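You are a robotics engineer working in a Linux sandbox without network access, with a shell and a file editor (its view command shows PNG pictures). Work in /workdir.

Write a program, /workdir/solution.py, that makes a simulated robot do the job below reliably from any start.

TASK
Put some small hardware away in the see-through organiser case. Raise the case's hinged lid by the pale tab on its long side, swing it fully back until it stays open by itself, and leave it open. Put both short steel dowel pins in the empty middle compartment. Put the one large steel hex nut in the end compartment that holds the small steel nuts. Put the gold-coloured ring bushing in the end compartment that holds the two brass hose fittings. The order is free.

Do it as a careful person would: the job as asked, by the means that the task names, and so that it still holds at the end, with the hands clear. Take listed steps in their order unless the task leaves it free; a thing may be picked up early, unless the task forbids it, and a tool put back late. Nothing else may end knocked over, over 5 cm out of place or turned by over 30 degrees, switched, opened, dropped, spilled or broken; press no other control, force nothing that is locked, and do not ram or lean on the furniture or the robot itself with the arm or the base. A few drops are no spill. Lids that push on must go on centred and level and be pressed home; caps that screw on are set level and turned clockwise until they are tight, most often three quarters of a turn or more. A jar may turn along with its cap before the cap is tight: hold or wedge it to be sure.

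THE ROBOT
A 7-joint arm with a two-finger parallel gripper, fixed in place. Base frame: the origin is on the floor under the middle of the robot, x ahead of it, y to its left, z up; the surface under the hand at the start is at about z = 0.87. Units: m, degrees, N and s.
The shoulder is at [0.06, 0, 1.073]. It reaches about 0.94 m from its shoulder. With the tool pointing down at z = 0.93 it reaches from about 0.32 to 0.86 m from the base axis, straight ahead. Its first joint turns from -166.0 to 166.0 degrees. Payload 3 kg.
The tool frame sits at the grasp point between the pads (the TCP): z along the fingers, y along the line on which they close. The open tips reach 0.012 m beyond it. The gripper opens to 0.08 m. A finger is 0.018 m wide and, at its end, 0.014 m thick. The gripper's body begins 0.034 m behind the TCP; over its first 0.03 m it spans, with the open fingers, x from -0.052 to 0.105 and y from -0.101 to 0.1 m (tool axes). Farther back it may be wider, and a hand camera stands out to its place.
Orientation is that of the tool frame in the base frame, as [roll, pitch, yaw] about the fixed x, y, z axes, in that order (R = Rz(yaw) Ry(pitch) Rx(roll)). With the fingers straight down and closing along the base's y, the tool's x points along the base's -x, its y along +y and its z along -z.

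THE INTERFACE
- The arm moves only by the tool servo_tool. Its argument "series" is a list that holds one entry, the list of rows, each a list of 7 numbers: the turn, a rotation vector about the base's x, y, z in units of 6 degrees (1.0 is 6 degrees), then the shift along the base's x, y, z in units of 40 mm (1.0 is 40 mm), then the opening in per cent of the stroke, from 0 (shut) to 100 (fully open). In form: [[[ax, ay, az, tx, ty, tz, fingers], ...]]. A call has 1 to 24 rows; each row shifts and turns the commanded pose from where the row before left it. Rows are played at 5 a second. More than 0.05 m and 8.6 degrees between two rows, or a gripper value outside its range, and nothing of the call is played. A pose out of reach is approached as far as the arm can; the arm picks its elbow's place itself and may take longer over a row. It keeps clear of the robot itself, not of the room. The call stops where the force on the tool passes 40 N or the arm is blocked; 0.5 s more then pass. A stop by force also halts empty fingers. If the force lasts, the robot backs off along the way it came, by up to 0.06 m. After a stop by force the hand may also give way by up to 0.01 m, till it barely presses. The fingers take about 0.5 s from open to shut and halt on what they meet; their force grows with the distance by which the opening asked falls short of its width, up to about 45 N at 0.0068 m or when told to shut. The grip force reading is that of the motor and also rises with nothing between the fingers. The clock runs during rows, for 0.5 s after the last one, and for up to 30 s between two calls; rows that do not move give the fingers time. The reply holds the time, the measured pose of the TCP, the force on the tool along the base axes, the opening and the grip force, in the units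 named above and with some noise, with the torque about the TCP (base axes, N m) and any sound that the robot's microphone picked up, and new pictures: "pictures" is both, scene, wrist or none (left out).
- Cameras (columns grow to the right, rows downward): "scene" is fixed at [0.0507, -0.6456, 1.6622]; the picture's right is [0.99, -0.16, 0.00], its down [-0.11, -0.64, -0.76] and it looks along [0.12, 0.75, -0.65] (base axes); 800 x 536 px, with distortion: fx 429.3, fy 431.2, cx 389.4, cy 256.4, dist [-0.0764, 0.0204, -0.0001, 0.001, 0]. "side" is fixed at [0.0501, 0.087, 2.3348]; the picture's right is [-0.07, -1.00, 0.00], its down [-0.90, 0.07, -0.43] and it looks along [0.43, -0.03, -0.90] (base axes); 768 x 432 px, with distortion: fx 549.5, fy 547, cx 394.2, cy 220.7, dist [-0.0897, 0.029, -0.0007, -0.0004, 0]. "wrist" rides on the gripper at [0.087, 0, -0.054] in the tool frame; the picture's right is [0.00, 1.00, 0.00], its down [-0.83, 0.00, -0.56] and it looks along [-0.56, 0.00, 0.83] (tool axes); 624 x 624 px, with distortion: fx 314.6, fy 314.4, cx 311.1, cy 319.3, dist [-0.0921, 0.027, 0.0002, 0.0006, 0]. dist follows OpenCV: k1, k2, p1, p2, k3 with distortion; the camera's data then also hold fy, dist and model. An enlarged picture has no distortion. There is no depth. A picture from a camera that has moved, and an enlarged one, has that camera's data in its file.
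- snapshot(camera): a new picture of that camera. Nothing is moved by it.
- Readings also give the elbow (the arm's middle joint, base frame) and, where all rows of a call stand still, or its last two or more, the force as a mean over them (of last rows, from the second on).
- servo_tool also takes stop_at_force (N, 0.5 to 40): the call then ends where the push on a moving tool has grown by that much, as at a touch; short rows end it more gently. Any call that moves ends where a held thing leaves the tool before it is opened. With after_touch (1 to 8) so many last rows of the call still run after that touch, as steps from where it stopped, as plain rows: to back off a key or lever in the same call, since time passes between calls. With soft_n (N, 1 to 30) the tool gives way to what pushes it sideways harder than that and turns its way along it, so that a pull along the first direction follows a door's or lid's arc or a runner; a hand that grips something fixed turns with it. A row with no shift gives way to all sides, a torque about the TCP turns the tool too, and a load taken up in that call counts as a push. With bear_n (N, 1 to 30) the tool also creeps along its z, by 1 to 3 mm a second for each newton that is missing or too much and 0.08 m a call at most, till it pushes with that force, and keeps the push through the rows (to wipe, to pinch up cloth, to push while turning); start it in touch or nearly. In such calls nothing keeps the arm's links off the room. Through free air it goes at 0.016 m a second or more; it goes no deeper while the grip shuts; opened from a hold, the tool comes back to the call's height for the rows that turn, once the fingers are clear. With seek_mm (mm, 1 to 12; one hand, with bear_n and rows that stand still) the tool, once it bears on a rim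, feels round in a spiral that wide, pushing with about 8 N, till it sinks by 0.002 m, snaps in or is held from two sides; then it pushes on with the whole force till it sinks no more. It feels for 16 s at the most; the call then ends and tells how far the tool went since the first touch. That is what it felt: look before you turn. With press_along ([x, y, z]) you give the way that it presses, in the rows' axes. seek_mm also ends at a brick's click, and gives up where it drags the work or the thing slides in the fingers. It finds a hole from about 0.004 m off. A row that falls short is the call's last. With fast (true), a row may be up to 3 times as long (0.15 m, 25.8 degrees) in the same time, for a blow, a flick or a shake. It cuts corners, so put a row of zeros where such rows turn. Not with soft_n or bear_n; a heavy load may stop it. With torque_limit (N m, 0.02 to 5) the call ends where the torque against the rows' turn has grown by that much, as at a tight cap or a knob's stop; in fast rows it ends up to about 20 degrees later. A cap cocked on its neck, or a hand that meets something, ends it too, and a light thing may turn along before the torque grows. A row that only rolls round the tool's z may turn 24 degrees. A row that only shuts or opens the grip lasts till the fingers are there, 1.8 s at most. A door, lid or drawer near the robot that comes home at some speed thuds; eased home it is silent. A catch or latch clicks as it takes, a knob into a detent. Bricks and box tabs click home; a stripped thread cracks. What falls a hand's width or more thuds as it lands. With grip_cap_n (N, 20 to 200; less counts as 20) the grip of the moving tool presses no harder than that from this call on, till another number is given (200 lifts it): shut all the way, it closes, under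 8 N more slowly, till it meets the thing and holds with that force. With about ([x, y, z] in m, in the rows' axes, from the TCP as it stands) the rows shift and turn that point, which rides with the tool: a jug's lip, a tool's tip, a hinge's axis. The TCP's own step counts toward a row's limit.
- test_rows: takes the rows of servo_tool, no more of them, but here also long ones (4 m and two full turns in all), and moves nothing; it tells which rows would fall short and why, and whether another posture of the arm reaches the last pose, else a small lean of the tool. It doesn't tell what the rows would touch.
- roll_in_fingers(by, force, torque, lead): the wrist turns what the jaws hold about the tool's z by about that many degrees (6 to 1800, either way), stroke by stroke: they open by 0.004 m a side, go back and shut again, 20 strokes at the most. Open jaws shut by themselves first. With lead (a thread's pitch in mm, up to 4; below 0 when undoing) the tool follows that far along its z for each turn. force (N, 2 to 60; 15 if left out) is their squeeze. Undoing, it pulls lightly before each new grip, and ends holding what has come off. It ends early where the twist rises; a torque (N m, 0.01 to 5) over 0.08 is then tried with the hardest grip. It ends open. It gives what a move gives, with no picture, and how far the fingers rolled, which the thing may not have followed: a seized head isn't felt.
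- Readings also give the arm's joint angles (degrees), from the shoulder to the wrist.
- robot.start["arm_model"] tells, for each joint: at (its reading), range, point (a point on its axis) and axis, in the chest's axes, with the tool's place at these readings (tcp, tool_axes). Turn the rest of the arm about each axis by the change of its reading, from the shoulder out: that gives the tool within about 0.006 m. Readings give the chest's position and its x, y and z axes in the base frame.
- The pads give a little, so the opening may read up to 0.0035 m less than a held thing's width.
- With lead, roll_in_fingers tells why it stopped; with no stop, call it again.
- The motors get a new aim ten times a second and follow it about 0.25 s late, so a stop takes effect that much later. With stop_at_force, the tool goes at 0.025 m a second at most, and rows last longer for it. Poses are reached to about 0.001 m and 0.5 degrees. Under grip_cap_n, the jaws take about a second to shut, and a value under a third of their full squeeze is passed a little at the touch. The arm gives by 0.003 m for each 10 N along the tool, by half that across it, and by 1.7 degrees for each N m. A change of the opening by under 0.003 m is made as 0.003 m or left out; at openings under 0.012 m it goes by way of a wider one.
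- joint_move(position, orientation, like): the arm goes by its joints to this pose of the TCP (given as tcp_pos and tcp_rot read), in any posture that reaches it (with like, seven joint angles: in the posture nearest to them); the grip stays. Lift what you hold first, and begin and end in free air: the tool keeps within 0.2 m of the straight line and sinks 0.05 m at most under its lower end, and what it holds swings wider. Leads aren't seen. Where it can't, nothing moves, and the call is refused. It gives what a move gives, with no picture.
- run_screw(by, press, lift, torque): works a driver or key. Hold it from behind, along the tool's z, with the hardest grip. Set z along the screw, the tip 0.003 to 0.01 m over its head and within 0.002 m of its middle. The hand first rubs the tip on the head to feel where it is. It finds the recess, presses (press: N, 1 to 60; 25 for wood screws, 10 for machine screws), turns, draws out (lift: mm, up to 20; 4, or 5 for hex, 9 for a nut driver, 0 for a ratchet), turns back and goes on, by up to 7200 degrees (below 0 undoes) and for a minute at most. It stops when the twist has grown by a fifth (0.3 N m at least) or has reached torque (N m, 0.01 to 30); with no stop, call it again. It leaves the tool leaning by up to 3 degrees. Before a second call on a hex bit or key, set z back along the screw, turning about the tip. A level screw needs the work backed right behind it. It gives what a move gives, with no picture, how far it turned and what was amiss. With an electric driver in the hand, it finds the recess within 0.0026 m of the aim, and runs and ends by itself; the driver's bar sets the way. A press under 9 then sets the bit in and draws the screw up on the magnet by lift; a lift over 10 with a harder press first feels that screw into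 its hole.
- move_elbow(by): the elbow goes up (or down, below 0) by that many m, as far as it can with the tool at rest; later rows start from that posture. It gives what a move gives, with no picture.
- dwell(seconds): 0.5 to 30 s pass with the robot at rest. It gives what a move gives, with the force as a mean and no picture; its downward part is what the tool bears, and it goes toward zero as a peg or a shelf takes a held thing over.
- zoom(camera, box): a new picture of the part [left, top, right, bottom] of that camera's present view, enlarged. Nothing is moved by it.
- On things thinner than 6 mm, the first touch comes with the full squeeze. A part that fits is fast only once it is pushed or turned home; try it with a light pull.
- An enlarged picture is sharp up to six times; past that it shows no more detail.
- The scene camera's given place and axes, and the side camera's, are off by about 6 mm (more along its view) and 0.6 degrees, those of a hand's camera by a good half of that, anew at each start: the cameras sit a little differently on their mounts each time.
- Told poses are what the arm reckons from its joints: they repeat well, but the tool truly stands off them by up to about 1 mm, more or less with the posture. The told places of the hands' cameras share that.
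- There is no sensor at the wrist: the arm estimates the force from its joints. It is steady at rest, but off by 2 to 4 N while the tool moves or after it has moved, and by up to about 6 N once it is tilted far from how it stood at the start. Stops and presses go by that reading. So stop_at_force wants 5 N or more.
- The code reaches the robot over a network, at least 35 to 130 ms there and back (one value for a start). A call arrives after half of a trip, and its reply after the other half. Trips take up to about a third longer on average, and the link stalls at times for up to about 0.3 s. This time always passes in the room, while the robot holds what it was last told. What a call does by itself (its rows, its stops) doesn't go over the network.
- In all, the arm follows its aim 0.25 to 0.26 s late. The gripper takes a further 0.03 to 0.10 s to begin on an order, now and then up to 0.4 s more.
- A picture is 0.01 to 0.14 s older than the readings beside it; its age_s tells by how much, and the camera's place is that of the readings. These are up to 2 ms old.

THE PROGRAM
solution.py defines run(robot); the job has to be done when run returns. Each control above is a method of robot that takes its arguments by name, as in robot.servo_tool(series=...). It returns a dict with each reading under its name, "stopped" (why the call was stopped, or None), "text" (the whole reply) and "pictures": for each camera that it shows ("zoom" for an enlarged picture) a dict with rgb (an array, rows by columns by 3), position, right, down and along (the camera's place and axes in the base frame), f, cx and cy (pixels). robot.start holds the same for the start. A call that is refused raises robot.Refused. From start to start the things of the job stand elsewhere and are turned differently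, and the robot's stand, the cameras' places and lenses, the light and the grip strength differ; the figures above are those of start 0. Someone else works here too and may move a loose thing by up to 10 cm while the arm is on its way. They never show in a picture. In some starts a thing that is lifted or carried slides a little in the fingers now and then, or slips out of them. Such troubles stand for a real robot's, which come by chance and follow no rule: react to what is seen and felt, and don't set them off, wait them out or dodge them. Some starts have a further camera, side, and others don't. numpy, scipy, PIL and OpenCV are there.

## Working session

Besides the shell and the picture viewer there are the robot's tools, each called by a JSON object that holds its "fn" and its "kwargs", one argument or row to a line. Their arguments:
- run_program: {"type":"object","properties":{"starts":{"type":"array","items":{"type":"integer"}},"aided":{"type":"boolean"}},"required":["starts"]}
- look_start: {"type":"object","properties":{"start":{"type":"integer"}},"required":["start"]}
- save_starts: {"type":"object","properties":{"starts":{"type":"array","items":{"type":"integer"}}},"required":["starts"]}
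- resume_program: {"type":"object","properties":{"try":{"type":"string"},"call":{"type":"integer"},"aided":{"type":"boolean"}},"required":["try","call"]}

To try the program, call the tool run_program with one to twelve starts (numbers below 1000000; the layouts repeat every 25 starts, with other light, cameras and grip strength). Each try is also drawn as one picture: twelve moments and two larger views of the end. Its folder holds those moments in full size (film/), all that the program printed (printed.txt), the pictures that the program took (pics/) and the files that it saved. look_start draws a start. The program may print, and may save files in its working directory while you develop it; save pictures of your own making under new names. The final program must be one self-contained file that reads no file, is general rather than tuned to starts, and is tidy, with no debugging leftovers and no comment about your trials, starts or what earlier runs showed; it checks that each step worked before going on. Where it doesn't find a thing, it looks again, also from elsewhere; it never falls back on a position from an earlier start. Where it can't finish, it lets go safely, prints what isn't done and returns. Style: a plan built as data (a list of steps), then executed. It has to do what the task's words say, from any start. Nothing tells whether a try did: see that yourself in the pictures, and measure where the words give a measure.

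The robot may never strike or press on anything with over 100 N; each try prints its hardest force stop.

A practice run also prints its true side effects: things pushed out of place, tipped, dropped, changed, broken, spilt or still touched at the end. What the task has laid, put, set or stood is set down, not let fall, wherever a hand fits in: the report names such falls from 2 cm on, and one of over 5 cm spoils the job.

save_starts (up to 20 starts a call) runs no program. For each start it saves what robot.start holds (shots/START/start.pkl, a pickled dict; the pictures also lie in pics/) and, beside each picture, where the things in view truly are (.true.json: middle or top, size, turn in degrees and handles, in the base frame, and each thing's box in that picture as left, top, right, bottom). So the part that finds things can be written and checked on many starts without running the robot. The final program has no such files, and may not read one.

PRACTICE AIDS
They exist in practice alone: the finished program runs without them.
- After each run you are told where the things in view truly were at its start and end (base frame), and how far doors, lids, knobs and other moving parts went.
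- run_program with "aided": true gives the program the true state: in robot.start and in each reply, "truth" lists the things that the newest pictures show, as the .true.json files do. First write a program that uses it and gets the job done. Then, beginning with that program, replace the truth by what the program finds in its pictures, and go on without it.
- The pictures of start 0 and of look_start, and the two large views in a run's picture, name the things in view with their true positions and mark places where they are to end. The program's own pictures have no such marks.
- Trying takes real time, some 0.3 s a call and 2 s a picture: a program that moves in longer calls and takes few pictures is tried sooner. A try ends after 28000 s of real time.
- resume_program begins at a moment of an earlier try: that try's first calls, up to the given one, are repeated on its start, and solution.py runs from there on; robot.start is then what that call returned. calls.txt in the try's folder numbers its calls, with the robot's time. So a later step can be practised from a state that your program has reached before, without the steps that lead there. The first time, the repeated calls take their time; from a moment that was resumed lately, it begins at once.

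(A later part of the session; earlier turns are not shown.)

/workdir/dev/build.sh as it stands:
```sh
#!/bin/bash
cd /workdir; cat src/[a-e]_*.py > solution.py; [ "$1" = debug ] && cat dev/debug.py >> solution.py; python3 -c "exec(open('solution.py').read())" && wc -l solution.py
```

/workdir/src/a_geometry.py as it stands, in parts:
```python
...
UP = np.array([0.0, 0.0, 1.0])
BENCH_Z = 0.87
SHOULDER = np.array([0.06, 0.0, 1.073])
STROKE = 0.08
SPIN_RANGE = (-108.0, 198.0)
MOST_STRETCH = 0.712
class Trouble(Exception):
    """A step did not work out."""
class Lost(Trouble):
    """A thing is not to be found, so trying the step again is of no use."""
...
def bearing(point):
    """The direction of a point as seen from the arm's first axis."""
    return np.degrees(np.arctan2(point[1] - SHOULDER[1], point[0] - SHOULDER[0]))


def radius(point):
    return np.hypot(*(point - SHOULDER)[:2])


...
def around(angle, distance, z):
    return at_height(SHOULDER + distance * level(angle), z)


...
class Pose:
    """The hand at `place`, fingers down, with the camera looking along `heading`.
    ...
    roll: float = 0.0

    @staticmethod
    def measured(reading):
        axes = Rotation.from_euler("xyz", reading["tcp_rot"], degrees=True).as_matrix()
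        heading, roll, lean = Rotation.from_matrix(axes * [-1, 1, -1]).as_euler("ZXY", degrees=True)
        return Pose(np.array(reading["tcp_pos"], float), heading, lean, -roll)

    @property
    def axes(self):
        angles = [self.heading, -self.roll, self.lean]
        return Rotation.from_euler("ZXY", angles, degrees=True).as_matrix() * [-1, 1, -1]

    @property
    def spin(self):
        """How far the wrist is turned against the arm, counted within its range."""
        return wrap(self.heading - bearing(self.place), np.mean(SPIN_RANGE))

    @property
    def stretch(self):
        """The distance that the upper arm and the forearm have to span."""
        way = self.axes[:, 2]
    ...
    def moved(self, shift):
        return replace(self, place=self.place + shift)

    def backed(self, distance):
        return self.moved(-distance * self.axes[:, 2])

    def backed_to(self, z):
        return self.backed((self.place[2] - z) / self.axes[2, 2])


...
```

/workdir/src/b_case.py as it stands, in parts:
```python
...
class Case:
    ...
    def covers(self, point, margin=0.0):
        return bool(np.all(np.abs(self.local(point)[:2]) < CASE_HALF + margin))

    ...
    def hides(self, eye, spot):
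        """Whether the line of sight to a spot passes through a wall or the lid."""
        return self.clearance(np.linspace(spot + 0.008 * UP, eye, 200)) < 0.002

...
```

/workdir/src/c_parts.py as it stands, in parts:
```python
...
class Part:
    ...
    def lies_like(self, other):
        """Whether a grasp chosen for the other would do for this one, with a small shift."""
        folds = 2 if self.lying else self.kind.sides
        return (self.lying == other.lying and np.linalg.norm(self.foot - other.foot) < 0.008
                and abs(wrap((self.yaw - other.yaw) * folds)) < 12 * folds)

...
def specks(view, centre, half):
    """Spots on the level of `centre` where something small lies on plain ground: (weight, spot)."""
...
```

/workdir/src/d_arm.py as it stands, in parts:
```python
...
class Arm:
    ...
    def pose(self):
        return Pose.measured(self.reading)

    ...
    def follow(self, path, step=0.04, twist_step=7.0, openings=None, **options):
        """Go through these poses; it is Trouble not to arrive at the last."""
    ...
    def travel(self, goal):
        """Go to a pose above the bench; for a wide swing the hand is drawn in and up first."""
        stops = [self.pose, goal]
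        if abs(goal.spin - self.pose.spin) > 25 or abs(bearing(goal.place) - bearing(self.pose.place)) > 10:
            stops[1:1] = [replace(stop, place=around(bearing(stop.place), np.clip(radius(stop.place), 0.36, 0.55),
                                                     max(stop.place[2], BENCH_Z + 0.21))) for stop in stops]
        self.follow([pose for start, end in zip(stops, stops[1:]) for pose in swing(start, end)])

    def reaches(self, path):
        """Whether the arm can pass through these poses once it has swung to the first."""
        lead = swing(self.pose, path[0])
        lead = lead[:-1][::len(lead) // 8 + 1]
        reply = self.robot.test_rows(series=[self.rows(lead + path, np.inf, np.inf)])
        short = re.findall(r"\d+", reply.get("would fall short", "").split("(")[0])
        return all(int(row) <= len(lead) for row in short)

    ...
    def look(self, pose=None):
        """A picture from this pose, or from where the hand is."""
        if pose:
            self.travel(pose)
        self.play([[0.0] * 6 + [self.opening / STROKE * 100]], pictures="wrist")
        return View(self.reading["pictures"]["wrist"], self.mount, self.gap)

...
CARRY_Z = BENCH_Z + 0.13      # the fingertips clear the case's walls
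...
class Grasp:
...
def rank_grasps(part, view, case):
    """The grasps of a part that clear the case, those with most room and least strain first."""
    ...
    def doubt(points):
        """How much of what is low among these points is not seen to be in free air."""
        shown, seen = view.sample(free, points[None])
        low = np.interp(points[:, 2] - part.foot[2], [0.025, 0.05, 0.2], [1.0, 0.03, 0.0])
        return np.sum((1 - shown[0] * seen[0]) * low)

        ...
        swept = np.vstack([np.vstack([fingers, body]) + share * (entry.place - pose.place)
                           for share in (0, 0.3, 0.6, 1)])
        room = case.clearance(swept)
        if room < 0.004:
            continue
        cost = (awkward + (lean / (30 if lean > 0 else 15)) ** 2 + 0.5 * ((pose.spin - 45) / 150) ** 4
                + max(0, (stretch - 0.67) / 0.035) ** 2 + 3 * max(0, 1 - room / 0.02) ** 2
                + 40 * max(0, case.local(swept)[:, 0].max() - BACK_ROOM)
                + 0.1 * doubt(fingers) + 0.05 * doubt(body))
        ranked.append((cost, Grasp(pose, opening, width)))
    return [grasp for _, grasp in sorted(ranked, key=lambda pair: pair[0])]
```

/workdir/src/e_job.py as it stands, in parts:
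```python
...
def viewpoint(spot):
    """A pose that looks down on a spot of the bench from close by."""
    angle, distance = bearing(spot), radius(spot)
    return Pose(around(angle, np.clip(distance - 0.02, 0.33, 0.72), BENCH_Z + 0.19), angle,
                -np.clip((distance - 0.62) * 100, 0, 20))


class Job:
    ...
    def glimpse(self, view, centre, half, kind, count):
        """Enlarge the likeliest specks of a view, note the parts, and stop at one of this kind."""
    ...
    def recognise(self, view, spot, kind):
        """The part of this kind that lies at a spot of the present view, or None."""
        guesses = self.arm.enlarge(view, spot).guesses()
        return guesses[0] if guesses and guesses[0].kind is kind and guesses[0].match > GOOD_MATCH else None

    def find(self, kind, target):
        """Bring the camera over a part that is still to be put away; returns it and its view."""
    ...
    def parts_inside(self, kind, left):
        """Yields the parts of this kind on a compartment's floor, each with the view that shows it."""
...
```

```bash
cd /workdir; cat src/e_job.py; cat dev/debug.py
```

```text
# ---------------------------------------------------------------- the job

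OPEN_LID = 125.0              # beyond this angle the lid has fallen back and stays

# From where the bench is searched: distance, height, lean, and bearings counted from the case's.
STATIONS = [(0.46, 0.41, 0, (35, 68, 0, -35)), (0.54, 0.29, -10, (25, 50, 70, -25)),
            (0.33, 0.29, 10, (60, 20, -20, -55))]

# The swing of the lid: its angle, the fingers' slant toward the hinge, the hand's sideways
# lean, the opening, and how far the grasp point lies beyond the tab's edge.
LID_SWING = np.array([
    (0, 65, 45, 0.080, 0.001), (4, 65, 45, 0.080, 0.001), (10, 63, 45, 0.080, 0.001),
    (20, 58, 45, 0.070, 0.001), (35, 48, 40, 0.050, 0.002), (50, 38, 30, 0.035, 0.003),
    (65, 28, 20, 0.025, 0.004), (80, 22, 10, 0.020, 0.005), (90, 22, 5, 0.020, 0.005),
    (95, 24, 5, 0.022, 0.005), (100, 27, 5, 0.025, 0.005), (105, 31, 5, 0.028, 0.005)])


def under_tab(case, side, angle):
    """The pose and opening that put the lower finger under the tab at this angle of the lid."""
    slant, lean, opening, beyond = (np.interp(angle, LID_SWING[:, 0], column) for column in LID_SWING.T[1:])
    edge = replace(case, lid=angle).on_lid(TAB_REACH, 0.0, -0.003)
    square = Pose(edge, case.yaw - 90 * side, 0.0, -side * slant)
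    return replace(square.moved(square.axes @ [0, side * opening / 2, beyond]), lean=lean), opening


def viewpoint(spot):
    """A pose that looks down on a spot of the bench from close by."""
    angle, distance = bearing(spot), radius(spot)
    return Pose(around(angle, np.clip(distance - 0.02, 0.33, 0.72), BENCH_Z + 0.19), angle,
                -np.clip((distance - 0.62) * 100, 0, 20))


class Job:
    """What is known of the scene, and the steps of the work."""

    def __init__(self, robot):
        self.arm = Arm(robot)
        self.case = None
        self.compartments = {}    # name: how far to the left of the case's middle it lies
        self.sightings = []       # parts glimpsed on the bench
        self.released = []        # parts that left the hand over the case
        self.held = None          # the part in the hand as it lay, and the pose that took it

    # ------------------------------------------------------------ the case and its lid

    def find_case(self):
        """Find the shut case, then measure it, and the camera's mount, from several sides."""
        arm, best = self.arm, (0.0, None)
        for distance, angle in product((0.46, 0.36), (0, 35, -35, 70, -70)):
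            view = arm.look(Pose(around(angle, distance, BENCH_Z + 0.41), angle))
            best = max(best, search_case(view), key=lambda found: found[0])
            if best[0] > 0.7:
                break
        share, case = best
        if share < 0.45:
            raise Trouble("the case is not to be seen")
        views = [arm.look(Pose(case.point(back, left, up), case.yaw + heading, lean))
                 for back, left, up, heading, lean in (
                     (-0.04, -0.04, 0.35, 90, 0), (-0.04, 0, 0.33, 0, 0),
                     (-0.04, 0.04, 0.35, -90, 0), (-0.14, -0.05, 0.30, -90, 35))]
        case = fit_case(views, case, [0.02, 0.02, 0.001, 3, 0, 0.003, 0.4])
        if min(rim_share(view, case) for view in views) < 0.5 or tab_contrast(views[1], case) < 0.1:
            arm.mount[:] = 0
            raise Trouble("the pictures of the case do not agree")
        self.case = case

    def knows_case(self):
        return self.case is not None

    def lid_is_open(self):
        """Look at the lid, and at where the case stands: it is light and may have been shifted."""
        for back, up, lean in ((-0.06, 0.36, -18), (-0.02, 0.33, -25), (-0.12, 0.42, -12)):
            view = self.arm.look(Pose(self.case.point(back, 0, up), self.case.yaw, lean))
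            found = follow_case(view, self.case)
            if found:
                shifted_by = np.linalg.norm(found.point(-0.1, 0.1, 0) - self.case.point(-0.1, 0.1, 0))
                self.case = found if shifted_by > 0.004 else replace(self.case, lid=found.lid)
                return found.lid > OPEN_LID
        raise Trouble("the case's lid is not made out")

    def open_lid(self):
        """Hook a finger under the tab and swing the lid past upright, where it sinks back."""
        arm, case = self.arm, self.case
        back = case.axes[0]
        for side in (1, -1):
            hook = under_tab(case, side, 0)[0]
            way_in = [replace(hook, place=hook.place + 0.15 * UP, roll=0.0),
                      hook.moved(0.04 * UP - 0.035 * back), hook.moved(-0.007 * UP - 0.035 * back)]
            if arm.reaches(way_in + [under_tab(case, side, angle)[0] for angle in range(0, 106, 15)]):
                break
        else:
            raise Trouble("the tab is out of reach")
        arm.grip(STROKE)
        arm.travel(way_in[0])
        try:
            arm.follow(swing(way_in[0], way_in[1]) + way_in[2:], step=0.02)
            arm.follow([hook.moved(-0.007 * UP)], step=0.006)
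            poses, openings = zip(*(under_tab(case, side, angle) for angle in np.r_[0:5, 6:106:2.75]))
            arm.follow(poses, step=0.02, twist_step=5.0, openings=openings)
            arm.robot.dwell(seconds=1.5)
        finally:
            here = arm.pose.backed(0.025)
            arm.follow([here, here.moved(0.02 * UP - 0.08 * back)], step=0.02)
        arm.grip(STROKE)

    def read_compartments(self):
        """Tell the end compartments apart by the brass fittings in one of them."""
        for back, up in ((-0.05, 0.30), (0.0, 0.34)):
            view = self.arm.look(Pose(self.case.point(back, 0, up), self.case.yaw, 5))
            (least, nuts), (most, fittings) = sorted(
                (brass_seen(view, self.case, left), left) for left in (-COMPARTMENT_PITCH, COMPARTMENT_PITCH))
            if most > 0.005 + 2 * least:
                self.compartments = {"nuts": nuts, "middle": 0.0, "fittings": fittings}
                return
        raise Trouble("the brass fittings are not made out")

    def knows_compartments(self):
        return bool(self.compartments)

    # ------------------------------------------------------------ finding parts

    def glimpse(self, view, centre, half, kind, count):
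        """Enlarge the likeliest specks of a view, note the parts, and stop at one of this kind."""
        spots = [spot for _, spot in specks(view, centre, half)
                 if not self.case.covers(spot) and 0.2 < radius(spot) < 0.98
                 and all(np.linalg.norm(spot - part.foot) > 0.025 for part in self.sightings)]
        for spot in spots[:count]:
            guesses = self.arm.enlarge(view, spot).guesses()
            if guesses and guesses[0].match > FAIR_MATCH:
                self.sightings.append(guesses[0])
                if guesses[0].kind is kind and guesses[0].match > GOOD_MATCH:
                    return

    def recognise(self, view, spot, kind):
        """The part of this kind that lies at a spot of the present view, or None."""
        guesses = self.arm.enlarge(view, spot).guesses()
        return guesses[0] if guesses and guesses[0].kind is kind and guesses[0].match > GOOD_MATCH else None

    def find(self, kind, target):
        """Bring the camera over a part that is still to be put away; returns it and its view."""
        arm, yaw = self.arm, self.case.yaw
        stations = [Pose(around(yaw + aside, distance, BENCH_Z + up), yaw + aside, lean)
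                    for distance, up, lean, asides in STATIONS for aside in asides]
        for station in [None] + stations:
            if station:
                self.glimpse(arm.look(station), around(bearing(station.place), 0.56, BENCH_Z), 0.42, kind, 8)
            for _ in range(4):
                sighting = max((part for part in self.sightings if part.kind is kind),
                               key=lambda part: part.match, default=None)
                if not sighting:
                    break
                self.sightings.remove(sighting)
                view = arm.look(viewpoint(sighting.foot))
                part = self.recognise(view, sighting.foot, kind)
                if part and not self.case.covers(part.foot):
                    return part, view
                self.glimpse(view, sighting.foot, 0.2, kind, 5)
        for left in self.compartments.values():
            if left != target:
                for found in self.parts_inside(kind, left):
                    return found
        raise Lost(f"no {kind.name} is to be seen outside its compartment")

    def parts_inside(self, kind, left):
        """Yields the parts of this kind on a compartment's floor, each with the view that shows it."""
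        case, found = self.case, []
        floor = case.point(0, left, FLOOR_HEIGHT)

        def unclaimed(spot, room):
            back, aside, _ = case.local(spot)
            return (abs(back) < CASE_HALF[0] and abs(aside - left) < COMPARTMENT_PITCH / 2
                    and all(np.linalg.norm(spot - part.foot) > room for part in found))

        for back, up, lean in ((-0.02, 0.2, 0), (0.02, 0.24, 22), (-0.08, 0.22, -8)):
            view = self.arm.look(Pose(case.point(back, left, up), case.yaw, lean))
            spots = [part.foot for part in self.released if part.kind is kind]
            spots += [spot for _, spot in specks(view, floor, 0.18) if unclaimed(spot, 0)][:5]
            for spot in spots:
                part = unclaimed(spot, 0.012) and self.recognise(view, spot, kind)
                if part and unclaimed(part.foot, 0.009):
                    found.append(part)
                    yield part, view

    def is_put_away(self, kind, compartment, count):
        """Whether the compartment is seen to hold this many parts of a kind."""
        if self.held or sum(part.kind is kind for part in self.released) < count:
            return False
        self.arm.grip(STROKE)
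        return len(list(islice(self.parts_inside(kind, self.compartments[compartment]), count))) == count

    # ------------------------------------------------------------ moving parts

    def pick(self, part, view):
        """Take a part and lift it."""
        arm = self.arm
        self.sightings.append(part)
        grasp = next((grasp for grasp in rank_grasps(part, view, self.case)[:25]
                      if arm.reaches([grasp.pose.backed_to(CARRY_Z), grasp.pose.moved(-0.004 * UP)])), None)
        if not grasp:
            raise Trouble(f"the hand cannot get at the {part.kind.name}")
        arm.opening = grasp.opening
        arm.travel(grasp.pose.backed_to(CARRY_Z))
        arm.follow([grasp.pose.backed(0.05)], step=0.01, stop_at_force=10)
        now = self.recognise(arm.look(), part.foot, part.kind)
        if not now or not now.lies_like(part):
            raise Trouble(f"the {part.kind.name} is no longer where it was")
        pose = grasp.pose.moved(now.foot - part.foot)
        arm.follow([pose.backed(0.035)])
        if arm.feel(pose.moved(0.004 * UP), 0.005):
            raise Trouble(f"the hand met something over the {part.kind.name}")
        if arm.feel(pose.moved(-(TIP_ROOM + 0.004) * UP), 0.001):
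            arm.follow([arm.pose.moved(0.0015 * UP)])
        arm.grip(0)
        if abs(arm.gap - grasp.width) > 0.004:
            arm.grip(grasp.opening)
            raise Trouble(f"the fingers did not close squarely on the {part.kind.name}")
        self.sightings.remove(part)
        self.held = now, arm.pose
        self.carry([arm.pose.moved(0.01 * UP), arm.pose.backed_to(CARRY_Z)])

    def carry(self, path):
        try:
            self.arm.follow(path, step=0.03)
        finally:
            self.mind_grip()

    def mind_grip(self):
        """If the held part has slipped out, note where to look for it."""
        self.arm.grip(0)
        if self.arm.gap < 0.004:
            part, self.held = replace(self.held[0], foot=at_height(self.arm.pose.place, BENCH_Z)), None
            self.sightings.append(replace(part, match=1.0))
            if self.case.covers(part.foot, 0.06):
                self.released.append(replace(part, foot=part.foot + FLOOR_HEIGHT * UP))
            raise Trouble(f"the {part.kind.name} slipped out of the fingers")

    def berth(self, left):
        """The pose over a compartment from which the hand fits down into it, clear of what lies there."""
        poses = [Pose(at_height(self.case.point(0, left + 0.021 * side, 0), CARRY_Z), self.case.yaw - 90 * side, 8)
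                 for side in (1, -1)]
        poses.sort(key=lambda pose: (any(np.linalg.norm((pose.place - part.foot)[:2]) < 0.025
                                         for part in self.released), abs(pose.spin - self.arm.pose.spin)))
        for pose in poses:
            if self.arm.reaches([pose, pose.moved(-0.115 * UP)]):
                return pose
        raise Trouble("the compartment is out of reach")

    def bring(self, berth, left):
        """Carry the held part round the front of the case, so that it passes over no other compartment."""
        here, case = self.arm.pose, self.case
        back, aside, _ = case.local(here.place)
        lane = -CASE_HALF[0] - 0.05
        stops = [here]
        if back > lane and abs(aside - left) > 0.08:
            corner = at_height(case.point(lane, np.clip(aside, -0.23, 0.23), 0), CARRY_Z)
            stops.append(Pose(corner, bearing(corner) + here.spin, berth.lean))
        if back < lane or abs(aside - left) > 0.08:
            front = berth.place + lane * case.axes[0]
            stops.append(replace(berth, place=front, heading=bearing(front) + berth.spin))
        stops.append(berth)
        self.carry([pose for start, end in zip(stops, stops[1:]) for pose in swing(start, end)])

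    def set_down(self, ground):
        """Lower the held part from where the hand is until it rests, let go and rise again."""
        arm, above = self.arm, self.arm.pose
        part, taken = self.held
        in_hand = np.vstack([(part.corners() - taken.place) @ taken.axes, finger_points(0)])
        landing = replace(above, place=at_height(above.place, ground - np.min(in_hand @ above.axes[2])))
        met = arm.feel(landing.moved(0.007 * UP), 0.005) or arm.feel(landing.moved(-0.005 * UP), 0.001)
        self.mind_grip()
        if met and arm.pose.place[2] - landing.place[2] > 0.016:
            raise Trouble(f"the hand met something while lowering the {part.kind.name}")
        arm.grip(arm.gap + 0.016)
        self.held = None
        self.released.append(replace(part, foot=at_height(above.place, ground)))
        arm.follow([above], step=0.02)

    def put_away(self, kind, compartment, count):
        """Put one more part of a kind into its compartment."""
        left = self.compartments[compartment]
        if not self.lid_is_open():
            raise Lost("the lid is not open")
        if not self.held:
            self.pick(*self.find(kind, left))
        self.bring(self.berth(left), left)
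        self.set_down(self.case.foot[2] + FLOOR_HEIGHT)

    def withdraw(self):
        """Bring the hand up out of whatever it is in."""
        here = self.arm.pose
        if here.place[2] < CARRY_Z - 0.005:
            upright = abs(here.lean) < 9 and abs(here.roll) < 9
            self.arm.follow([here.moved((CARRY_Z - here.place[2]) * UP) if upright else here.backed_to(CARRY_Z)],
                            step=0.02)

    def empty_hand(self):
        """Lay a part that is still held back where it came from."""
        if self.held:
            part, taken = self.held
            self.arm.travel(taken.backed_to(CARRY_Z))
            self.carry([taken.moved(0.03 * UP)])
            self.set_down(part.foot[2])
            self.withdraw()


# ---------------------------------------------------------------- the plan

@dataclass(frozen=True)
class Step:
    """`act` is tried until `check` holds. Nothing more is done after a vital step has failed."""
    name: str
    act: Callable
    check: Callable
    arguments: tuple = ()
    attempts: int = 8
    vital: bool = False


PLAN = [
    Step("find the case", Job.find_case, Job.knows_case, attempts=3, vital=True),
    Step("open the lid", Job.open_lid, Job.lid_is_open, attempts=4, vital=True),
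    Step("tell the end compartments apart", Job.read_compartments, Job.knows_compartments, attempts=2, vital=True),
    Step("put the bushing with the hose fittings", Job.put_away, Job.is_put_away, (BUSHING, "fittings", 1)),
    Step("put the large nut with the small nuts", Job.put_away, Job.is_put_away, (NUT, "nuts", 1)),
    Step("put a pin in the middle compartment", Job.put_away, Job.is_put_away, (PIN, "middle", 1)),
    Step("put the other pin in the middle compartment", Job.put_away, Job.is_put_away, (PIN, "middle", 2)),
    Step("leave the lid open", Job.open_lid, Job.lid_is_open, attempts=2),
]


def achieve(job, step, troubles):
    """Work at one step; returns whether its check holds in the end."""
    for attempts_left in range(step.attempts, -1, -1):
        try:
            if step.check(job, *step.arguments):
                return True
            if attempts_left:
                step.act(job, *step.arguments)
        except troubles as trouble:
            print(f"{step.name}: {trouble}")
            with suppress(*troubles):
                job.withdraw()
            if isinstance(trouble, Lost):
                break
    with suppress(*troubles):
        job.empty_hand()
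    return False


def run(robot):
    job, undone = Job(robot), []
    for index, step in enumerate(PLAN):
        if not achieve(job, step, (Trouble, robot.Refused)):
            undone += PLAN[index:] if step.vital else [step]
            if step.vital:
                break
    print("Not done: " + "; ".join(step.name for step in undone) if undone else "All is put away.")


# ---- development only
import pickle as _pk
_LOG=[]; _R={}; _print=print; _out=[]
def print(*a):
    _out.append(' '.join(map(str,a)))
    if not str(a[0]).startswith('   '): _print(*a)
def _f(a): return np.array2string(np.asarray(a,float),precision=3,suppress_small=True)
def _truth(): return _R['arm'].reading.get('truth',[])
def _wrap(cls,name,after):
    old=getattr(cls,name) if cls else globals()[name]
    def new(*a,**k):
        r=old(*a,**k); after(r,*a,**k); return r
    if cls: setattr(cls,name,new)
    else: globals()[name]=new
def _g(r,P,*a):
    print('   guess',_f(P.spot[:2]),'d%.2f'%np.linalg.norm(P.eye-P.spot),[(g.kind.name[:3],int(g.lying),round(float(g.match),2)) for g in r[:3]],r and (_f(r[0].foot[:2]),round(r[0].yaw)))
_wrap(Patch,'guesses',_g)
_wrap(Arm,'__init__',lambda r,a,robot:_R.update(arm=a))
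_wrap(None,'search_case',lambda r,v:print('   search %.2f'%r[0],_f(r[1].foot),'%.1f'%r[1].yaw))
_wrap(None,'follow_case',lambda r,v,c:print('   follow',r and (_f(c.local(r.foot)*1000),'%.1f'%(r.yaw-c.yaw),'lid %.1f'%r.lid,'share %.2f'%rim_share(v,r))))
_wrap(None,'brass_seen',lambda r,v,c,l:print('   brass',l,'%.3f'%r))
_wrap(None,'rank_grasps',lambda r,p,v,c:print('   grasps',len(r),'at',_f(c.local(p.foot)[:2]),'r %.2f'%radius(p.foot),[('spin %.0f lean %.0f open %.3f w %.3f str %.3f'%(g.pose.spin,g.pose.lean,g.opening,g.width,g.pose.stretch)) for g in r[:1]]))
_wrap(None,'fit_case',lambda r,v,*a:len(v)>1 and print('   case',_f(r.foot),'%.2f'%r.yaw,'mount',_f(v[0].mount*1000),_f([rim_share(x,r) for x in v]),'%.2f'%tab_contrast(v[1],r)))
_wrap(Arm,'feel',lambda r,a,p,s:print('   feel',r,'z %.4f goal %.4f'%(a.pose.place[2],p.place[2]),'F',a.reading['force'],'t',a.reading['clock']) if (r or s<0.002) else 0)
_wrap(Arm,'grip',lambda r,a,o:print('   grip %.3f -> %.4f'%(o,a.gap),a.reading['grip_force']) if o==0 else 0)
def _play(r,a,rows,**k):
    if (r and 'as much as was asked' not in r) or 'reach' in a.reading['text']: print('   PLAY',r,'|',a.reading['text'][:160].replace('\n',' '),'q',a.reading['joint angles'])
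    if 'sound' in a.reading and a.reading['sound']: print('   SOUND',a.reading['sound'],a.reading['clock'])
_wrap(Arm,'play',_play)
_run=run
def run(robot):
    class Spy:
        def __getattr__(s,n): return getattr(robot,n)
        def zoom(s,**k): _R['zoom']=robot.zoom(**k); return _R['zoom']
        def test_rows(s,**k):
            r=robot.test_rows(**k)
            if 'would fall short' in r or 'said' not in _R: print('   test',len(k['series'][0]),r['text'][:200]); _R['said']=1
            return r
    oe=Arm.enlarge
    def enl(a,view,spot):
        P=oe(a,view,spot); _LOG.append(dict(spot=spot,mount=a.mount.copy(),gap=a.gap,eye=P.eye,pic=_R['zoom']['pictures']['zoom'],truth=_R['zoom'].get('truth'))); return P
    Arm.enlarge=enl
    try: _run(Spy())
    finally:
        print('   clock',_R['arm'].reading['clock']); _pk.dump(_LOG,open('zooms.pkl','wb')); open('debug.txt','w').write('\n'.join(_out)+'\n')
```

```bash
cd /workdir; ls runs | tail -5; ls runs/$(ls runs | tail -1); ls dev; ls shots | head -50; nproc
```

```text
011_start5
011_start7
012_start27
012_start34
012_start38
calls.txt
debug.txt
film
film.png
pics
printed.txt
solution.py
zooms.pkl
base.py
build.sh
collect.py
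data.py
debug.py
kin.py
load.py
mont.py
zooms.py
0
1
10
11
12
13
14
2
3
4
5
6
7
8
9
2
```

```bash
cd /workdir; python3 - <<'EOF'
import re
p='src/e_job.py'; s=open(p).read()

s=s.replace('''def viewpoint(spot):
    """A pose that looks down on a spot of the bench from close by."""
    angle, distance = bearing(spot), radius(spot)
    return Pose(around(angle, np.clip(distance - 0.02, 0.33, 0.72), BENCH_Z + 0.19), angle,
                -np.clip((distance - 0.62) * 100, 0, 20))
''','''def viewpoint(spot, case):
    """A pose that looks down on a spot of the bench from close by, past the case if it can."""
    angle, distance = bearing(spot), radius(spot)
    place = around(angle, np.clip(distance - 0.02, 0.33, 0.72), BENCH_Z + 0.19)
    lean = -np.clip((distance - 0.62) * 100, 0, 20)
    poses = [Pose(place, angle + aside, lean) for aside in (0, -30, 30, -60, 60)]
    return min(poses, key=lambda pose: case.hides(pose.eye, spot))
''')

s=s.replace('''        self.released = []        # parts that left the hand over the case
''','''        self.doubted = []         # parts that the last look before a grasp did not confirm
        self.released = []        # parts that left the hand over the case
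''')

s=s.replace('''        spots = [spot for _, spot in specks(view, centre, half)
                 if not self.case.covers(spot) and 0.2 < radius(spot) < 0.98
                 and all(np.linalg.norm(spot - part.foot) > 0.025 for part in self.sightings)]
''','''        spots = [spot for _, spot in specks(view, centre, half)
                 if 0.2 < radius(spot) < 0.98
                 and not self.case.covers(spot) and not self.case.hides(view.place, spot)
                 and all(np.linalg.norm(spot - part.foot) > 0.025 for part in self.sightings)]
''')

s=s.replace('''    def find(self, kind, target):
        """Bring the camera over a part that is still to be put away; returns it and its view."""
''','''    def parts_outside(self, kind, target):
        """Yields the parts of this kind that are still to be put away, each with a close view."""
''')
s=s.replace('''                view = arm.look(viewpoint(sighting.foot))
                part = self.recognise(view, sighting.foot, kind)
                if part and not self.case.covers(part.foot):
                    return part, view
                self.glimpse(view, sighting.foot, 0.2, kind, 5)
        for left in self.compartments.values():
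            if left != target:
                for found in self.parts_inside(kind, left):
                    return found
        raise Lost(f"no {kind.name} is to be seen outside its compartment")
''','''                view = arm.look(viewpoint(sighting.foot, self.case))
                part = self.recognise(view, sighting.foot, kind)
                if part and not self.case.covers(part.foot):
                    yield part, view
                else:
                    self.glimpse(view, sighting.foot, 0.2, kind, 5)
        for left in self.compartments.values():
            if left != target:
                yield from self.parts_inside(kind, left)
''')

s=s.replace('''    def pick(self, part, view):
        """Take a part and lift it."""
        arm = self.arm
        self.sightings.append(part)
        grasp = next((grasp for grasp in rank_grasps(part, view, self.case)[:25]
                      if arm.reaches([grasp.pose.backed_to(CARRY_Z), grasp.pose.moved(-0.004 * UP)])), None)
        if not grasp:
            raise Trouble(f"the hand cannot get at the {part.kind.name}")
        arm.opening = grasp.opening
        arm.travel(grasp.pose.backed_to(CARRY_Z))
        arm.follow([grasp.pose.backed(0.05)], step=0.01, stop_at_force=10)
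        now = self.recognise(arm.look(), part.foot, part.kind)
        if not now or not now.lies_like(part):
            raise Trouble(f"the {part.kind.name} is no longer where it was")
        pose''','''    def choose(self, kind, target):
        """A part that is still to be put away, and a grasp that the arm can make on it."""
        for part, view in self.parts_outside(kind, target):
            for grasp in rank_grasps(part, view, self.case)[:25]:
                if self.arm.reaches([grasp.pose.backed_to(CARRY_Z), grasp.pose.moved(-0.004 * UP)]):
                    return part, grasp
        raise Lost(f"no {kind.name} is to be seen where the hand can get at it")

    def confirm(self, part):
        """The part as it lies now, seen from just over it.

        The earlier view has to do if the case is in the way, or if it has shown the part
        unmoved after a last look had missed it.
        """
        view = self.arm.look()
        if self.case.hides(view.place, part.foot):
            return part
        now = self.recognise(view, part.foot, part.kind)
        if now and now.lies_like(part):
            return now
        if any(part.lies_like(other) for other in self.doubted):
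            return part
        self.doubted.append(part)
        raise Trouble(f"the {part.kind.name} is no longer where it was")

    def pick(self, part, grasp):
        """Take a part and lift it."""
        arm = self.arm
        self.sightings.append(part)
        arm.opening = grasp.opening
        arm.travel(grasp.pose.backed_to(CARRY_Z))
        arm.follow([grasp.pose.backed(0.05)], step=0.01, stop_at_force=10)
        now = self.confirm(part)
        pose''')
s=s.replace("self.pick(*self.find(kind, left))","self.pick(*self.choose(kind, left))")
open(p,'w').write(s)

p='src/a_geometry.py'; s=open(p).read()
s=s.replace('''STROKE = 0.08
''','''CAMERA = np.array([0.087, 0.0, -0.054])    # in the tool frame
STROKE = 0.08
''')
s=s.replace('''    @property
    def spin(self):''','''    @property
    def eye(self):
        return self.place + self.axes @ CAMERA

    @property
    def spin(self):''')
open(p,'w').write(s)

p='src/d_arm.py'; s=open(p).read()
s=s.replace('''                + 0.1 * doubt(fingers) + 0.05 * doubt(body))''','''                + 0.1 * doubt(fingers) + 0.05 * doubt(body)
                + 0.5 * case.hides(pose.backed(0.05).eye, part.foot))''')
open(p,'w').write(s)

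p='dev/debug.py'; s=open(p).read()
s=s.replace('''    if 'sound' in a.reading''','''    q=a.reading['joint angles']; _Q.append([a.reading['clock'],bearing(a.pose.place)]+list(q)+list(a.reading['elbow']))
    if 'sound' in a.reading''').replace("_LOG=[];","_LOG=[]; _Q=[];")
s=s.replace("_pk.dump(_LOG,open('zooms.pkl','wb'));","_pk.dump(_LOG,open('zooms.pkl','wb')); np.savetxt('joints.txt',_Q,fmt='%.2f');")
open(p,'w').write(s)
EOF
dev/build.sh debug; cat runs/011_start2/debug.txt | head -30; sed -n 1,30p runs/011_start2/calls.txt | cut -c1-200
```

```text
1232 solution.py
   search 0.44 [0.467 0.38  0.87 ] 45.0
   search 0.91 [0.468 0.38  0.87 ] 45.0
   case [0.468 0.382 0.87 ] 44.89 mount [ 2.588 -1.425 -0.955 -6.71  -3.473  1.339] [0.825 0.983 0.85  0.944] 0.52
   follow ('[ 0.242 -0.263  0.   ]', '0.0', 'lid 0.1', 'share 0.98')
   test 17 every row is in reach
   PLAY None | clock: 56.8 tcp_pos: [0.5866, 0.4973, 1.2135] tcp_rot: [153.1, -4.5, 136.9] force: [-0.7, -0.3, -0.5] ft_torque: [-0.09, -0.05, -0.18] finger_gap: 0.0274 grip_f q [163.9, -46.9, -92.5, 84.0, -52.9, 65.7, 113.1]
open the lid: the arm fell short of a pose
   follow ('[ 1.467 -0.015  0.   ]', '-0.1', 'lid 143.2', 'share 1.00')
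   brass -0.1165 0.037
   brass 0.1165 0.000
   follow ('[1.54  0.305 0.   ]', '-0.1', 'lid 143.1', 'share 0.98')
   guess [0.263 0.535] d0.51 [('rin', 0, 0.65), ('rin', 1, 0.24), ('dow', 1, -0.03)] ('[0.263 0.537]', 1)
   guess [0.263 0.537] d0.27 [('rin', 0, 0.62), ('rin', 1, 0.24)] ('[0.263 0.537]', 9)
   grasps 35 at [-0.035  0.254] r 0.57 ['spin 101 lean 30 open 0.046 w 0.028 str 0.476']
   guess [0.263 0.537] d0.15 [('rin', 0, 0.72), ('rin', 1, 0.33), ('hex', 0, 0.05)] ('[0.263 0.537]', 2)
   feel True z 0.8853 goal 0.8809 F [-1.3, 0.0, 1.6] t 97.9
   grip 0.000 -> 0.0274 24.0
   grip 0.000 -> 0.0274 23.2
   grip 0.000 -> 0.0274 24.1
   feel True z 0.8937 goal 0.8891 F [1.2, 0.5, 1.4] t 119.7
   grip 0.000 -> 0.0274 23.5
   guess [0.564 0.285] d0.27 [('rin', 0, 0.67), ('rin', 1, 0.31), ('dow', 1, 0.07)] ('[0.564 0.289]', 0)
   follow ('[1.633 0.152 0.   ]', '-0.1', 'lid 143.1', 'share 0.97')
   guess [0.065 0.778] d0.62 [('hex', 0, 0.51), ('hex', 1, 0.16), ('dow', 1, -0.03)] ('[0.064 0.779]', 42)
   guess [0.064 0.779] d0.27 [('hex', 0, 0.53), ('hex', 1, 0.19), ('dow', 1, -0.02)] ('[0.064 0.779]', 41)
   grasps 58 at [-0.006  0.566] r 0.78 ['spin 131 lean 10 open 0.037 w 0.019 str 0.667']
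   guess [0.064 0.779] d0.15 [('hex', 0, 0.46), ('hex', 1, 0.19), ('dow', 1, -0.02)] ('[0.064 0.779]', 42)
   feel True z 0.8838 goal 0.8794 F [-0.5, -0.7, 1.8] t 164.8
   grip 0.000 -> 0.0188 23.9
   grip 0.000 -> 0.0188 24.1
1 5.2 s servo_tool
2 6.0 s servo_tool
3 9.7 s servo_tool
4 10.4 s servo_tool
5 16.6 s servo_tool
6 17.4 s servo_tool
7 21.2 s servo_tool
8 22.0 s servo_tool
9 25.8 s servo_tool
10 26.6 s servo_tool
11 28.8 s servo_tool
12 29.6 s servo_tool
13 34.7 s servo_tool
14 35.5 s servo_tool
15 36.0 s test_rows
16 36.8 s servo_tool
17 42.0 s servo_tool
18 45.1 s servo_tool
19 46.9 s servo_tool
20 52.3 s servo_tool
21 56.8 s servo_tool
22 58.8 s servo_tool
23 62.9 s servo_tool
24 63.7 s servo_tool
25 65.7 s servo_tool
26 66.5 s servo_tool
27 67.9 s servo_tool
28 68.7 s servo_tool
29 72.2 s servo_tool
30 73.0 s servo_tool
```

{"fn": "run_program", "kwargs": {
  "starts": [52,55,64,54,56,58]
}}

```text
start 52: the program ran to its end; ended at 352 s after 176 calls; force stops 0; side effects: none; picture: runs/013_start52/film.png
truly, at the start (base frame, m): fitting organiser box lid middle [0.465, 0.38, 0.967], turned to -0.0 degrees (shut 0.0, open 150.0); dowel pin middle [0.042, 0.704, 0.876], turned -18.0 degrees; fitting organiser box middle compartment top [0.467, 0.382, 0.873], turned -45.0 degrees; dowel pin middle [0.115, 0.841, 0.876], turned 165.0 degrees; hex nut middle [0.063, 0.779, 0.875], turned -138.0 degrees; fitting organiser box left compartment top [0.384, 0.464, 0.873], turned -45.0 degrees; bronze bushing middle [0.262, 0.537, 0.882], turned -123.0 degrees; fitting organiser box right compartment top [0.549, 0.299, 0.873], turned -45.0 degrees
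truly, at the end (base frame, m): fitting organiser box lid middle [0.615, 0.53, 1.038], turned to 142.8 degrees (shut 0.0, open 150.0); dowel pin middle [0.488, 0.362, 0.879], turned -45.0 degrees; fitting organiser box middle compartment top [0.467, 0.382, 0.873], turned -45.0 degrees; dowel pin middle [0.466, 0.383, 0.879], turned -135.0 degrees; hex nut middle [0.399, 0.45, 0.878], turned 134.0 degrees; fitting organiser box left compartment top [0.385, 0.465, 0.873], turned -45.0 degrees; bronze bushing middle [0.562, 0.29, 0.885], turned -169.0 degrees; fitting organiser box right compartment top [0.549, 0.3, 0.873], turned -45.0 degrees; fitting organiser box middle [0.467, 0.382, 0.917], turned -45.0 degrees; hose fitting middle [0.458, 0.258, 0.891], turned -38.0 degrees; hose fitting middle [0.483, 0.235, 0.891], turned -44.0 degrees; hex nut middle [0.328, 0.387, 0.876], turned -48.0 degrees; hex nut middle [0.308, 0.405, 0.876], turned -40.0 degrees; hex nut middle [0.288, 0.426, 0.876], turned -37.0 degrees; steel parallel middle [0.58, 0.725, 1.268], turned -44.0 degrees; quick-change holder middle [0.82, 0.495, 1.293], turned -46.0 degrees
truly, parts that move: fitting organiser box lid turns from 0 (shut) to 150 (open) degrees: -0 at the start, -0 to 142.9 on the way, 142.8 at the end
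All is put away.

start 55: the program ran to its end; ended at 960 s after 692 calls; force stops 0; side effects: none; picture: runs/013_start55/film.png
truly, at the start (base frame, m): fitting organiser box lid middle [0.465, 0.38, 0.967], turned to -0.0 degrees (shut 0.0, open 150.0); dowel pin middle [0.24, 0.611, 0.876], turned 119.0 degrees; fitting organiser box middle compartment top [0.467, 0.382, 0.873], turned -45.0 degrees; dowel pin middle [0.317, 0.806, 0.876], turned 48.0 degrees; hex nut middle [0.009, 0.566, 0.875], turned -178.0 degrees; fitting organiser box left compartment top [0.384, 0.464, 0.873], turned -45.0 degrees; bronze bushing middle [0.216, 0.372, 0.882], turned 142.0 degrees; fitting organiser box right compartment top [0.549, 0.299, 0.873], turned -45.0 degrees
truly, at the end (base frame, m): fitting organiser box lid middle [0.615, 0.53, 1.037], turned to 142.9 degrees (shut 0.0, open 150.0); dowel pin middle [0.473, 0.378, 0.879], turned 38.0 degrees; fitting organiser box middle compartment top [0.467, 0.382, 0.873], turned -45.0 degrees; dowel pin middle [0.317, 0.806, 0.876], turned 48.0 degrees; hex nut middle [0.402, 0.448, 0.878], turned 135.0 degrees; fitting organiser box left compartment top [0.384, 0.465, 0.873], turned -45.0 degrees; bronze bushing middle [0.534, 0.314, 0.885], turned 58.0 degrees; fitting organiser box right compartment top [0.549, 0.3, 0.873], turned -45.0 degrees; fitting organiser box middle [0.467, 0.382, 0.917], turned -45.0 degrees; hose fitting middle [0.458, 0.258, 0.891], turned -38.0 degrees; hose fitting middle [0.482, 0.234, 0.891], turned -44.0 degrees; hex nut middle [0.328, 0.387, 0.876], turned -48.0 degrees; hex nut middle [0.308, 0.405, 0.876], turned -40.0 degrees; hex nut middle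 [0.287, 0.426, 0.876], turned -37.0 degrees; steel parallel middle [0.58, 0.724, 1.268], turned -44.0 degrees; quick-change holder middle [0.82, 0.495, 1.293], turned -46.0 degrees
truly, parts that move: fitting organiser box lid turns from 0 (shut) to 150 (open) degrees: -0 at the start, -0 to 142.9 on the way, 142.9 at the end
put the other pin in the middle compartment: no dowel pin is to be seen where the hand can get at it
Not done: put the other pin in the middle compartment

start 64: the program ran to its end; ended at 311 s after 164 calls; force stops 0; side effects: none; picture: runs/013_start64/film.png
truly, at the start (base frame, m): fitting organiser box lid middle [0.415, -0.5, 0.967], turned to -0.0 degrees (shut 0.0, open 150.0); dowel pin middle [0.661, -0.241, 0.876], turned -119.0 degrees; fitting organiser box middle compartment top [0.417, -0.502, 0.873], turned -135.0 degrees; dowel pin middle [0.788, -0.241, 0.876], turned 10.0 degrees; hex nut middle [0.652, -0.17, 0.875], turned -16.0 degrees; fitting organiser box left compartment top [0.5, -0.42, 0.873], turned -135.0 degrees; bronze bushing middle [0.52, -0.308, 0.882], turned -112.0 degrees; fitting organiser box right compartment top [0.335, -0.585, 0.873], turned -135.0 degrees
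truly, at the end (base frame, m): fitting organiser box lid middle [0.566, -0.65, 1.038], turned to 142.8 degrees (shut 0.0, open 150.0); dowel pin middle [0.401, -0.518, 0.879], turned 144.0 degrees; fitting organiser box middle compartment top [0.418, -0.503, 0.873], turned -135.0 degrees; dowel pin middle [0.439, -0.48, 0.879], turned -135.0 degrees; hex nut middle [0.515, -0.404, 0.878], turned -75.0 degrees; fitting organiser box left compartment top [0.501, -0.42, 0.873], turned -135.0 degrees; bronze bushing middle [0.319, -0.601, 0.885], turned -118.0 degrees; fitting organiser box right compartment top [0.336, -0.585, 0.873], turned -135.0 degrees; fitting organiser box middle [0.418, -0.503, 0.917], turned -135.0 degrees; hose fitting middle [0.294, -0.494, 0.891], turned -128.0 degrees; hose fitting middle [0.27, -0.518, 0.891], turned -134.0 degrees; hex nut middle [0.423, -0.363, 0.876], turned -138.0 degrees; hex nut middle [0.442, -0.343, 0.876], turned -131.0 degrees; hex nut middle [0.463, -0.323, 0.876], turned -128.0 degrees; steel parallel middle [0.76, -0.615, 1.268], turned -134.0 degrees; quick-change holder middle [0.53, -0.856, 1.293], turned -136.0 degrees
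truly, parts that move: fitting organiser box lid turns from 0 (shut) to 150 (open) degrees: -0 at the start, -0 to 142.8 on the way, 142.8 at the end
All is put away.

start 54: the program ran to its end; ended at 311 s after 163 calls; force stops 0; side effects: none; picture: runs/013_start54/film.png
truly, at the start (base frame, m): fitting organiser box lid middle [0.598, -0.01, 0.967], turned to -0.0 degrees (shut 0.0, open 150.0); dowel pin middle [0.385, 0.448, 0.876], turned -100.0 degrees; fitting organiser box middle compartment top [0.6, -0.01, 0.873], turned -90.0 degrees; dowel pin middle [0.58, 0.516, 0.876], turned 152.0 degrees; hex nut middle [0.435, 0.585, 0.875], turned -8.0 degrees; fitting organiser box left compartment top [0.6, 0.107, 0.873], turned -90.0 degrees; bronze bushing middle [0.493, 0.223, 0.882], turned 0.0 degrees; fitting organiser box right compartment top [0.6, -0.127, 0.873], turned -90.0 degrees
truly, at the end (base frame, m): fitting organiser box lid middle [0.81, -0.01, 1.038], turned to 142.9 degrees (shut 0.0, open 150.0); dowel pin middle [0.601, 0.016, 0.879], turned 90.0 degrees; fitting organiser box middle compartment top [0.601, -0.01, 0.873], turned -90.0 degrees; dowel pin middle [0.6, -0.034, 0.879], turned 89.0 degrees; hex nut middle [0.602, 0.084, 0.878], turned -90.0 degrees; fitting organiser box left compartment top [0.601, 0.107, 0.873], turned -90.0 degrees; bronze bushing middle [0.6, -0.146, 0.885], turned -61.0 degrees; fitting organiser box right compartment top [0.6, -0.126, 0.873], turned -90.0 degrees; fitting organiser box middle [0.601, -0.01, 0.917], turned -90.0 degrees; hose fitting middle [0.506, -0.091, 0.891], turned -83.0 degrees; hose fitting middle [0.507, -0.125, 0.891], turned -89.0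 degrees; hex nut middle [0.506, 0.092, 0.876], turned -93.0 degrees; hex nut middle [0.505, 0.119, 0.876], turned -86.0 degrees; hex nut middle [0.505, 0.148, 0.876], turned -83.0 degrees; steel parallel middle [0.922, 0.152, 1.268], turned -89.0 degrees; quick-change holder middle [0.93, -0.18, 1.293], turned -91.0 degrees
truly, parts that move: fitting organiser box lid turns from 0 (shut) to 150 (open) degrees: -0 at the start, -0 to 142.9 on the way, 142.9 at the end
All is put away.

start 56: the program ran to its end; ended at 347 s after 178 calls; force stops 0; side effects: none; picture: runs/013_start56/film.png
truly, at the start (base frame, m): fitting organiser box lid middle [0.309, -0.394, 0.967], turned to -0.0 degrees (shut 0.0, open 150.0); dowel pin middle [0.569, 0.011, 0.876], turned 38.0 degrees; fitting organiser box middle compartment top [0.311, -0.396, 0.873], turned -135.0 degrees; dowel pin middle [0.892, -0.034, 0.876], turned -154.0 degrees; hex nut middle [0.735, 0.039, 0.875], turned -55.0 degrees; fitting organiser box left compartment top [0.394, -0.313, 0.873], turned -135.0 degrees; bronze bushing middle [0.387, -0.046, 0.882], turned -88.0 degrees; steel parallel middle [0.654, -0.509, 1.268], turned -134.0 degrees
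truly, at the end (base frame, m): fitting organiser box lid middle [0.459, -0.544, 1.038], turned to 142.8 degrees (shut 0.0, open 150.0); dowel pin middle [0.293, -0.414, 0.879], turned 45.0 degrees; fitting organiser box middle compartment top [0.312, -0.396, 0.873], turned -135.0 degrees; dowel pin middle [0.327, -0.378, 0.879], turned -134.0 degrees; hex nut middle [0.379, -0.33, 0.878], turned -15.0 degrees; fitting organiser box left compartment top [0.394, -0.314, 0.873], turned -135.0 degrees; bronze bushing middle [0.213, -0.492, 0.885], turned -122.0 degrees; fitting organiser box right compartment top [0.229, -0.479, 0.873], turned -135.0 degrees; fitting organiser box middle [0.312, -0.396, 0.917], turned -135.0 degrees; hose fitting middle [0.188, -0.388, 0.891], turned -128.0 degrees; hose fitting middle [0.164, -0.412, 0.891], turned -134.0 degrees; hex nut middle [0.317, -0.257, 0.876], turned -138.0 degrees; hex nut middle [0.335, -0.237, 0.876], turned -131.0 degrees; hex nut middle [0.356, -0.217, 0.876], turned -127.0 degrees; steel parallel middle [0.654, -0.509, 1.268], turned -134.0 degrees; quick-change holder middle [0.424, -0.75, 1.293], turned -136.0 degrees
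truly, parts that move: fitting organiser box lid turns from 0 (shut) to 150 (open) degrees: -0 at the start, -0 to 143.1 on the way, 142.8 at the end
All is put away.

start 58: the program ran to its end; ended at 388 s after 199 calls; force stops 0; side effects: none; picture: runs/013_start58/film.png
truly, at the start (base frame, m): fitting organiser box lid middle [0.168, -0.536, 0.967], turned to -0.0 degrees (shut 0.0, open 150.0); dowel pin middle [0.536, -0.105, 0.876], turned 17.0 degrees; fitting organiser box middle compartment top [0.17, -0.537, 0.873], turned -135.0 degrees; dowel pin middle [0.8, -0.112, 0.876], turned -23.0 degrees; hex nut middle [0.562, -0.029, 0.875], turned -75.0 degrees; fitting organiser box left compartment top [0.252, -0.455, 0.873], turned -135.0 degrees; bronze bushing middle [0.52, -0.218, 0.882], turned 36.0 degrees; fitting organiser box right compartment top [0.087, -0.62, 0.873], turned -135.0 degrees; vee block middle [0.749, -0.428, 1.285], turned -135.0 degrees; vee block middle [0.796, -0.379, 1.285], turned -131.0 degrees; plastic case middle [0.68, -0.553, 1.282], turned -134.0 degrees
truly, at the end (base frame, m): fitting organiser box lid middle [0.318, -0.685, 1.038], turned to 142.8 degrees (shut 0.0, open 150.0); dowel pin middle [0.188, -0.52, 0.879], turned -135.0 degrees; fitting organiser box middle compartment top [0.17, -0.538, 0.873], turned -135.0 degrees; dowel pin middle [0.151, -0.557, 0.879], turned -135.0 degrees; hex nut middle [0.269, -0.44, 0.878], turned 165.0 degrees; fitting organiser box left compartment top [0.253, -0.455, 0.873], turned -135.0 degrees; bronze bushing middle [0.073, -0.635, 0.885], turned -19.0 degrees; fitting organiser box right compartment top [0.088, -0.62, 0.873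], turned -135.0 degrees; fitting organiser box middle [0.17, -0.538, 0.917], turned -135.0 degrees; hose fitting middle [0.046, -0.529, 0.891], turned -128.0 degrees; hose fitting middle [0.022, -0.554, 0.891], turned -134.0 degrees; hex nut middle [0.175, -0.399, 0.876], turned -138.0 degrees; hex nut middle [0.193, -0.379, 0.876], turned -130.0 degrees; hex nut middle [0.214, -0.359, 0.876], turned -127.0 degrees; steel parallel middle [0.512, -0.651, 1.268], turned -134.0 degrees; quick-change holder middle [0.283, -0.891, 1.293], turned -136.0 degrees
truly, parts that move: fitting organiser box lid turns from 0 (shut) to 150 (open) degrees: -0 at the start, -0 to 142.9 on the way, 142.8 at the end
All is put away.
```

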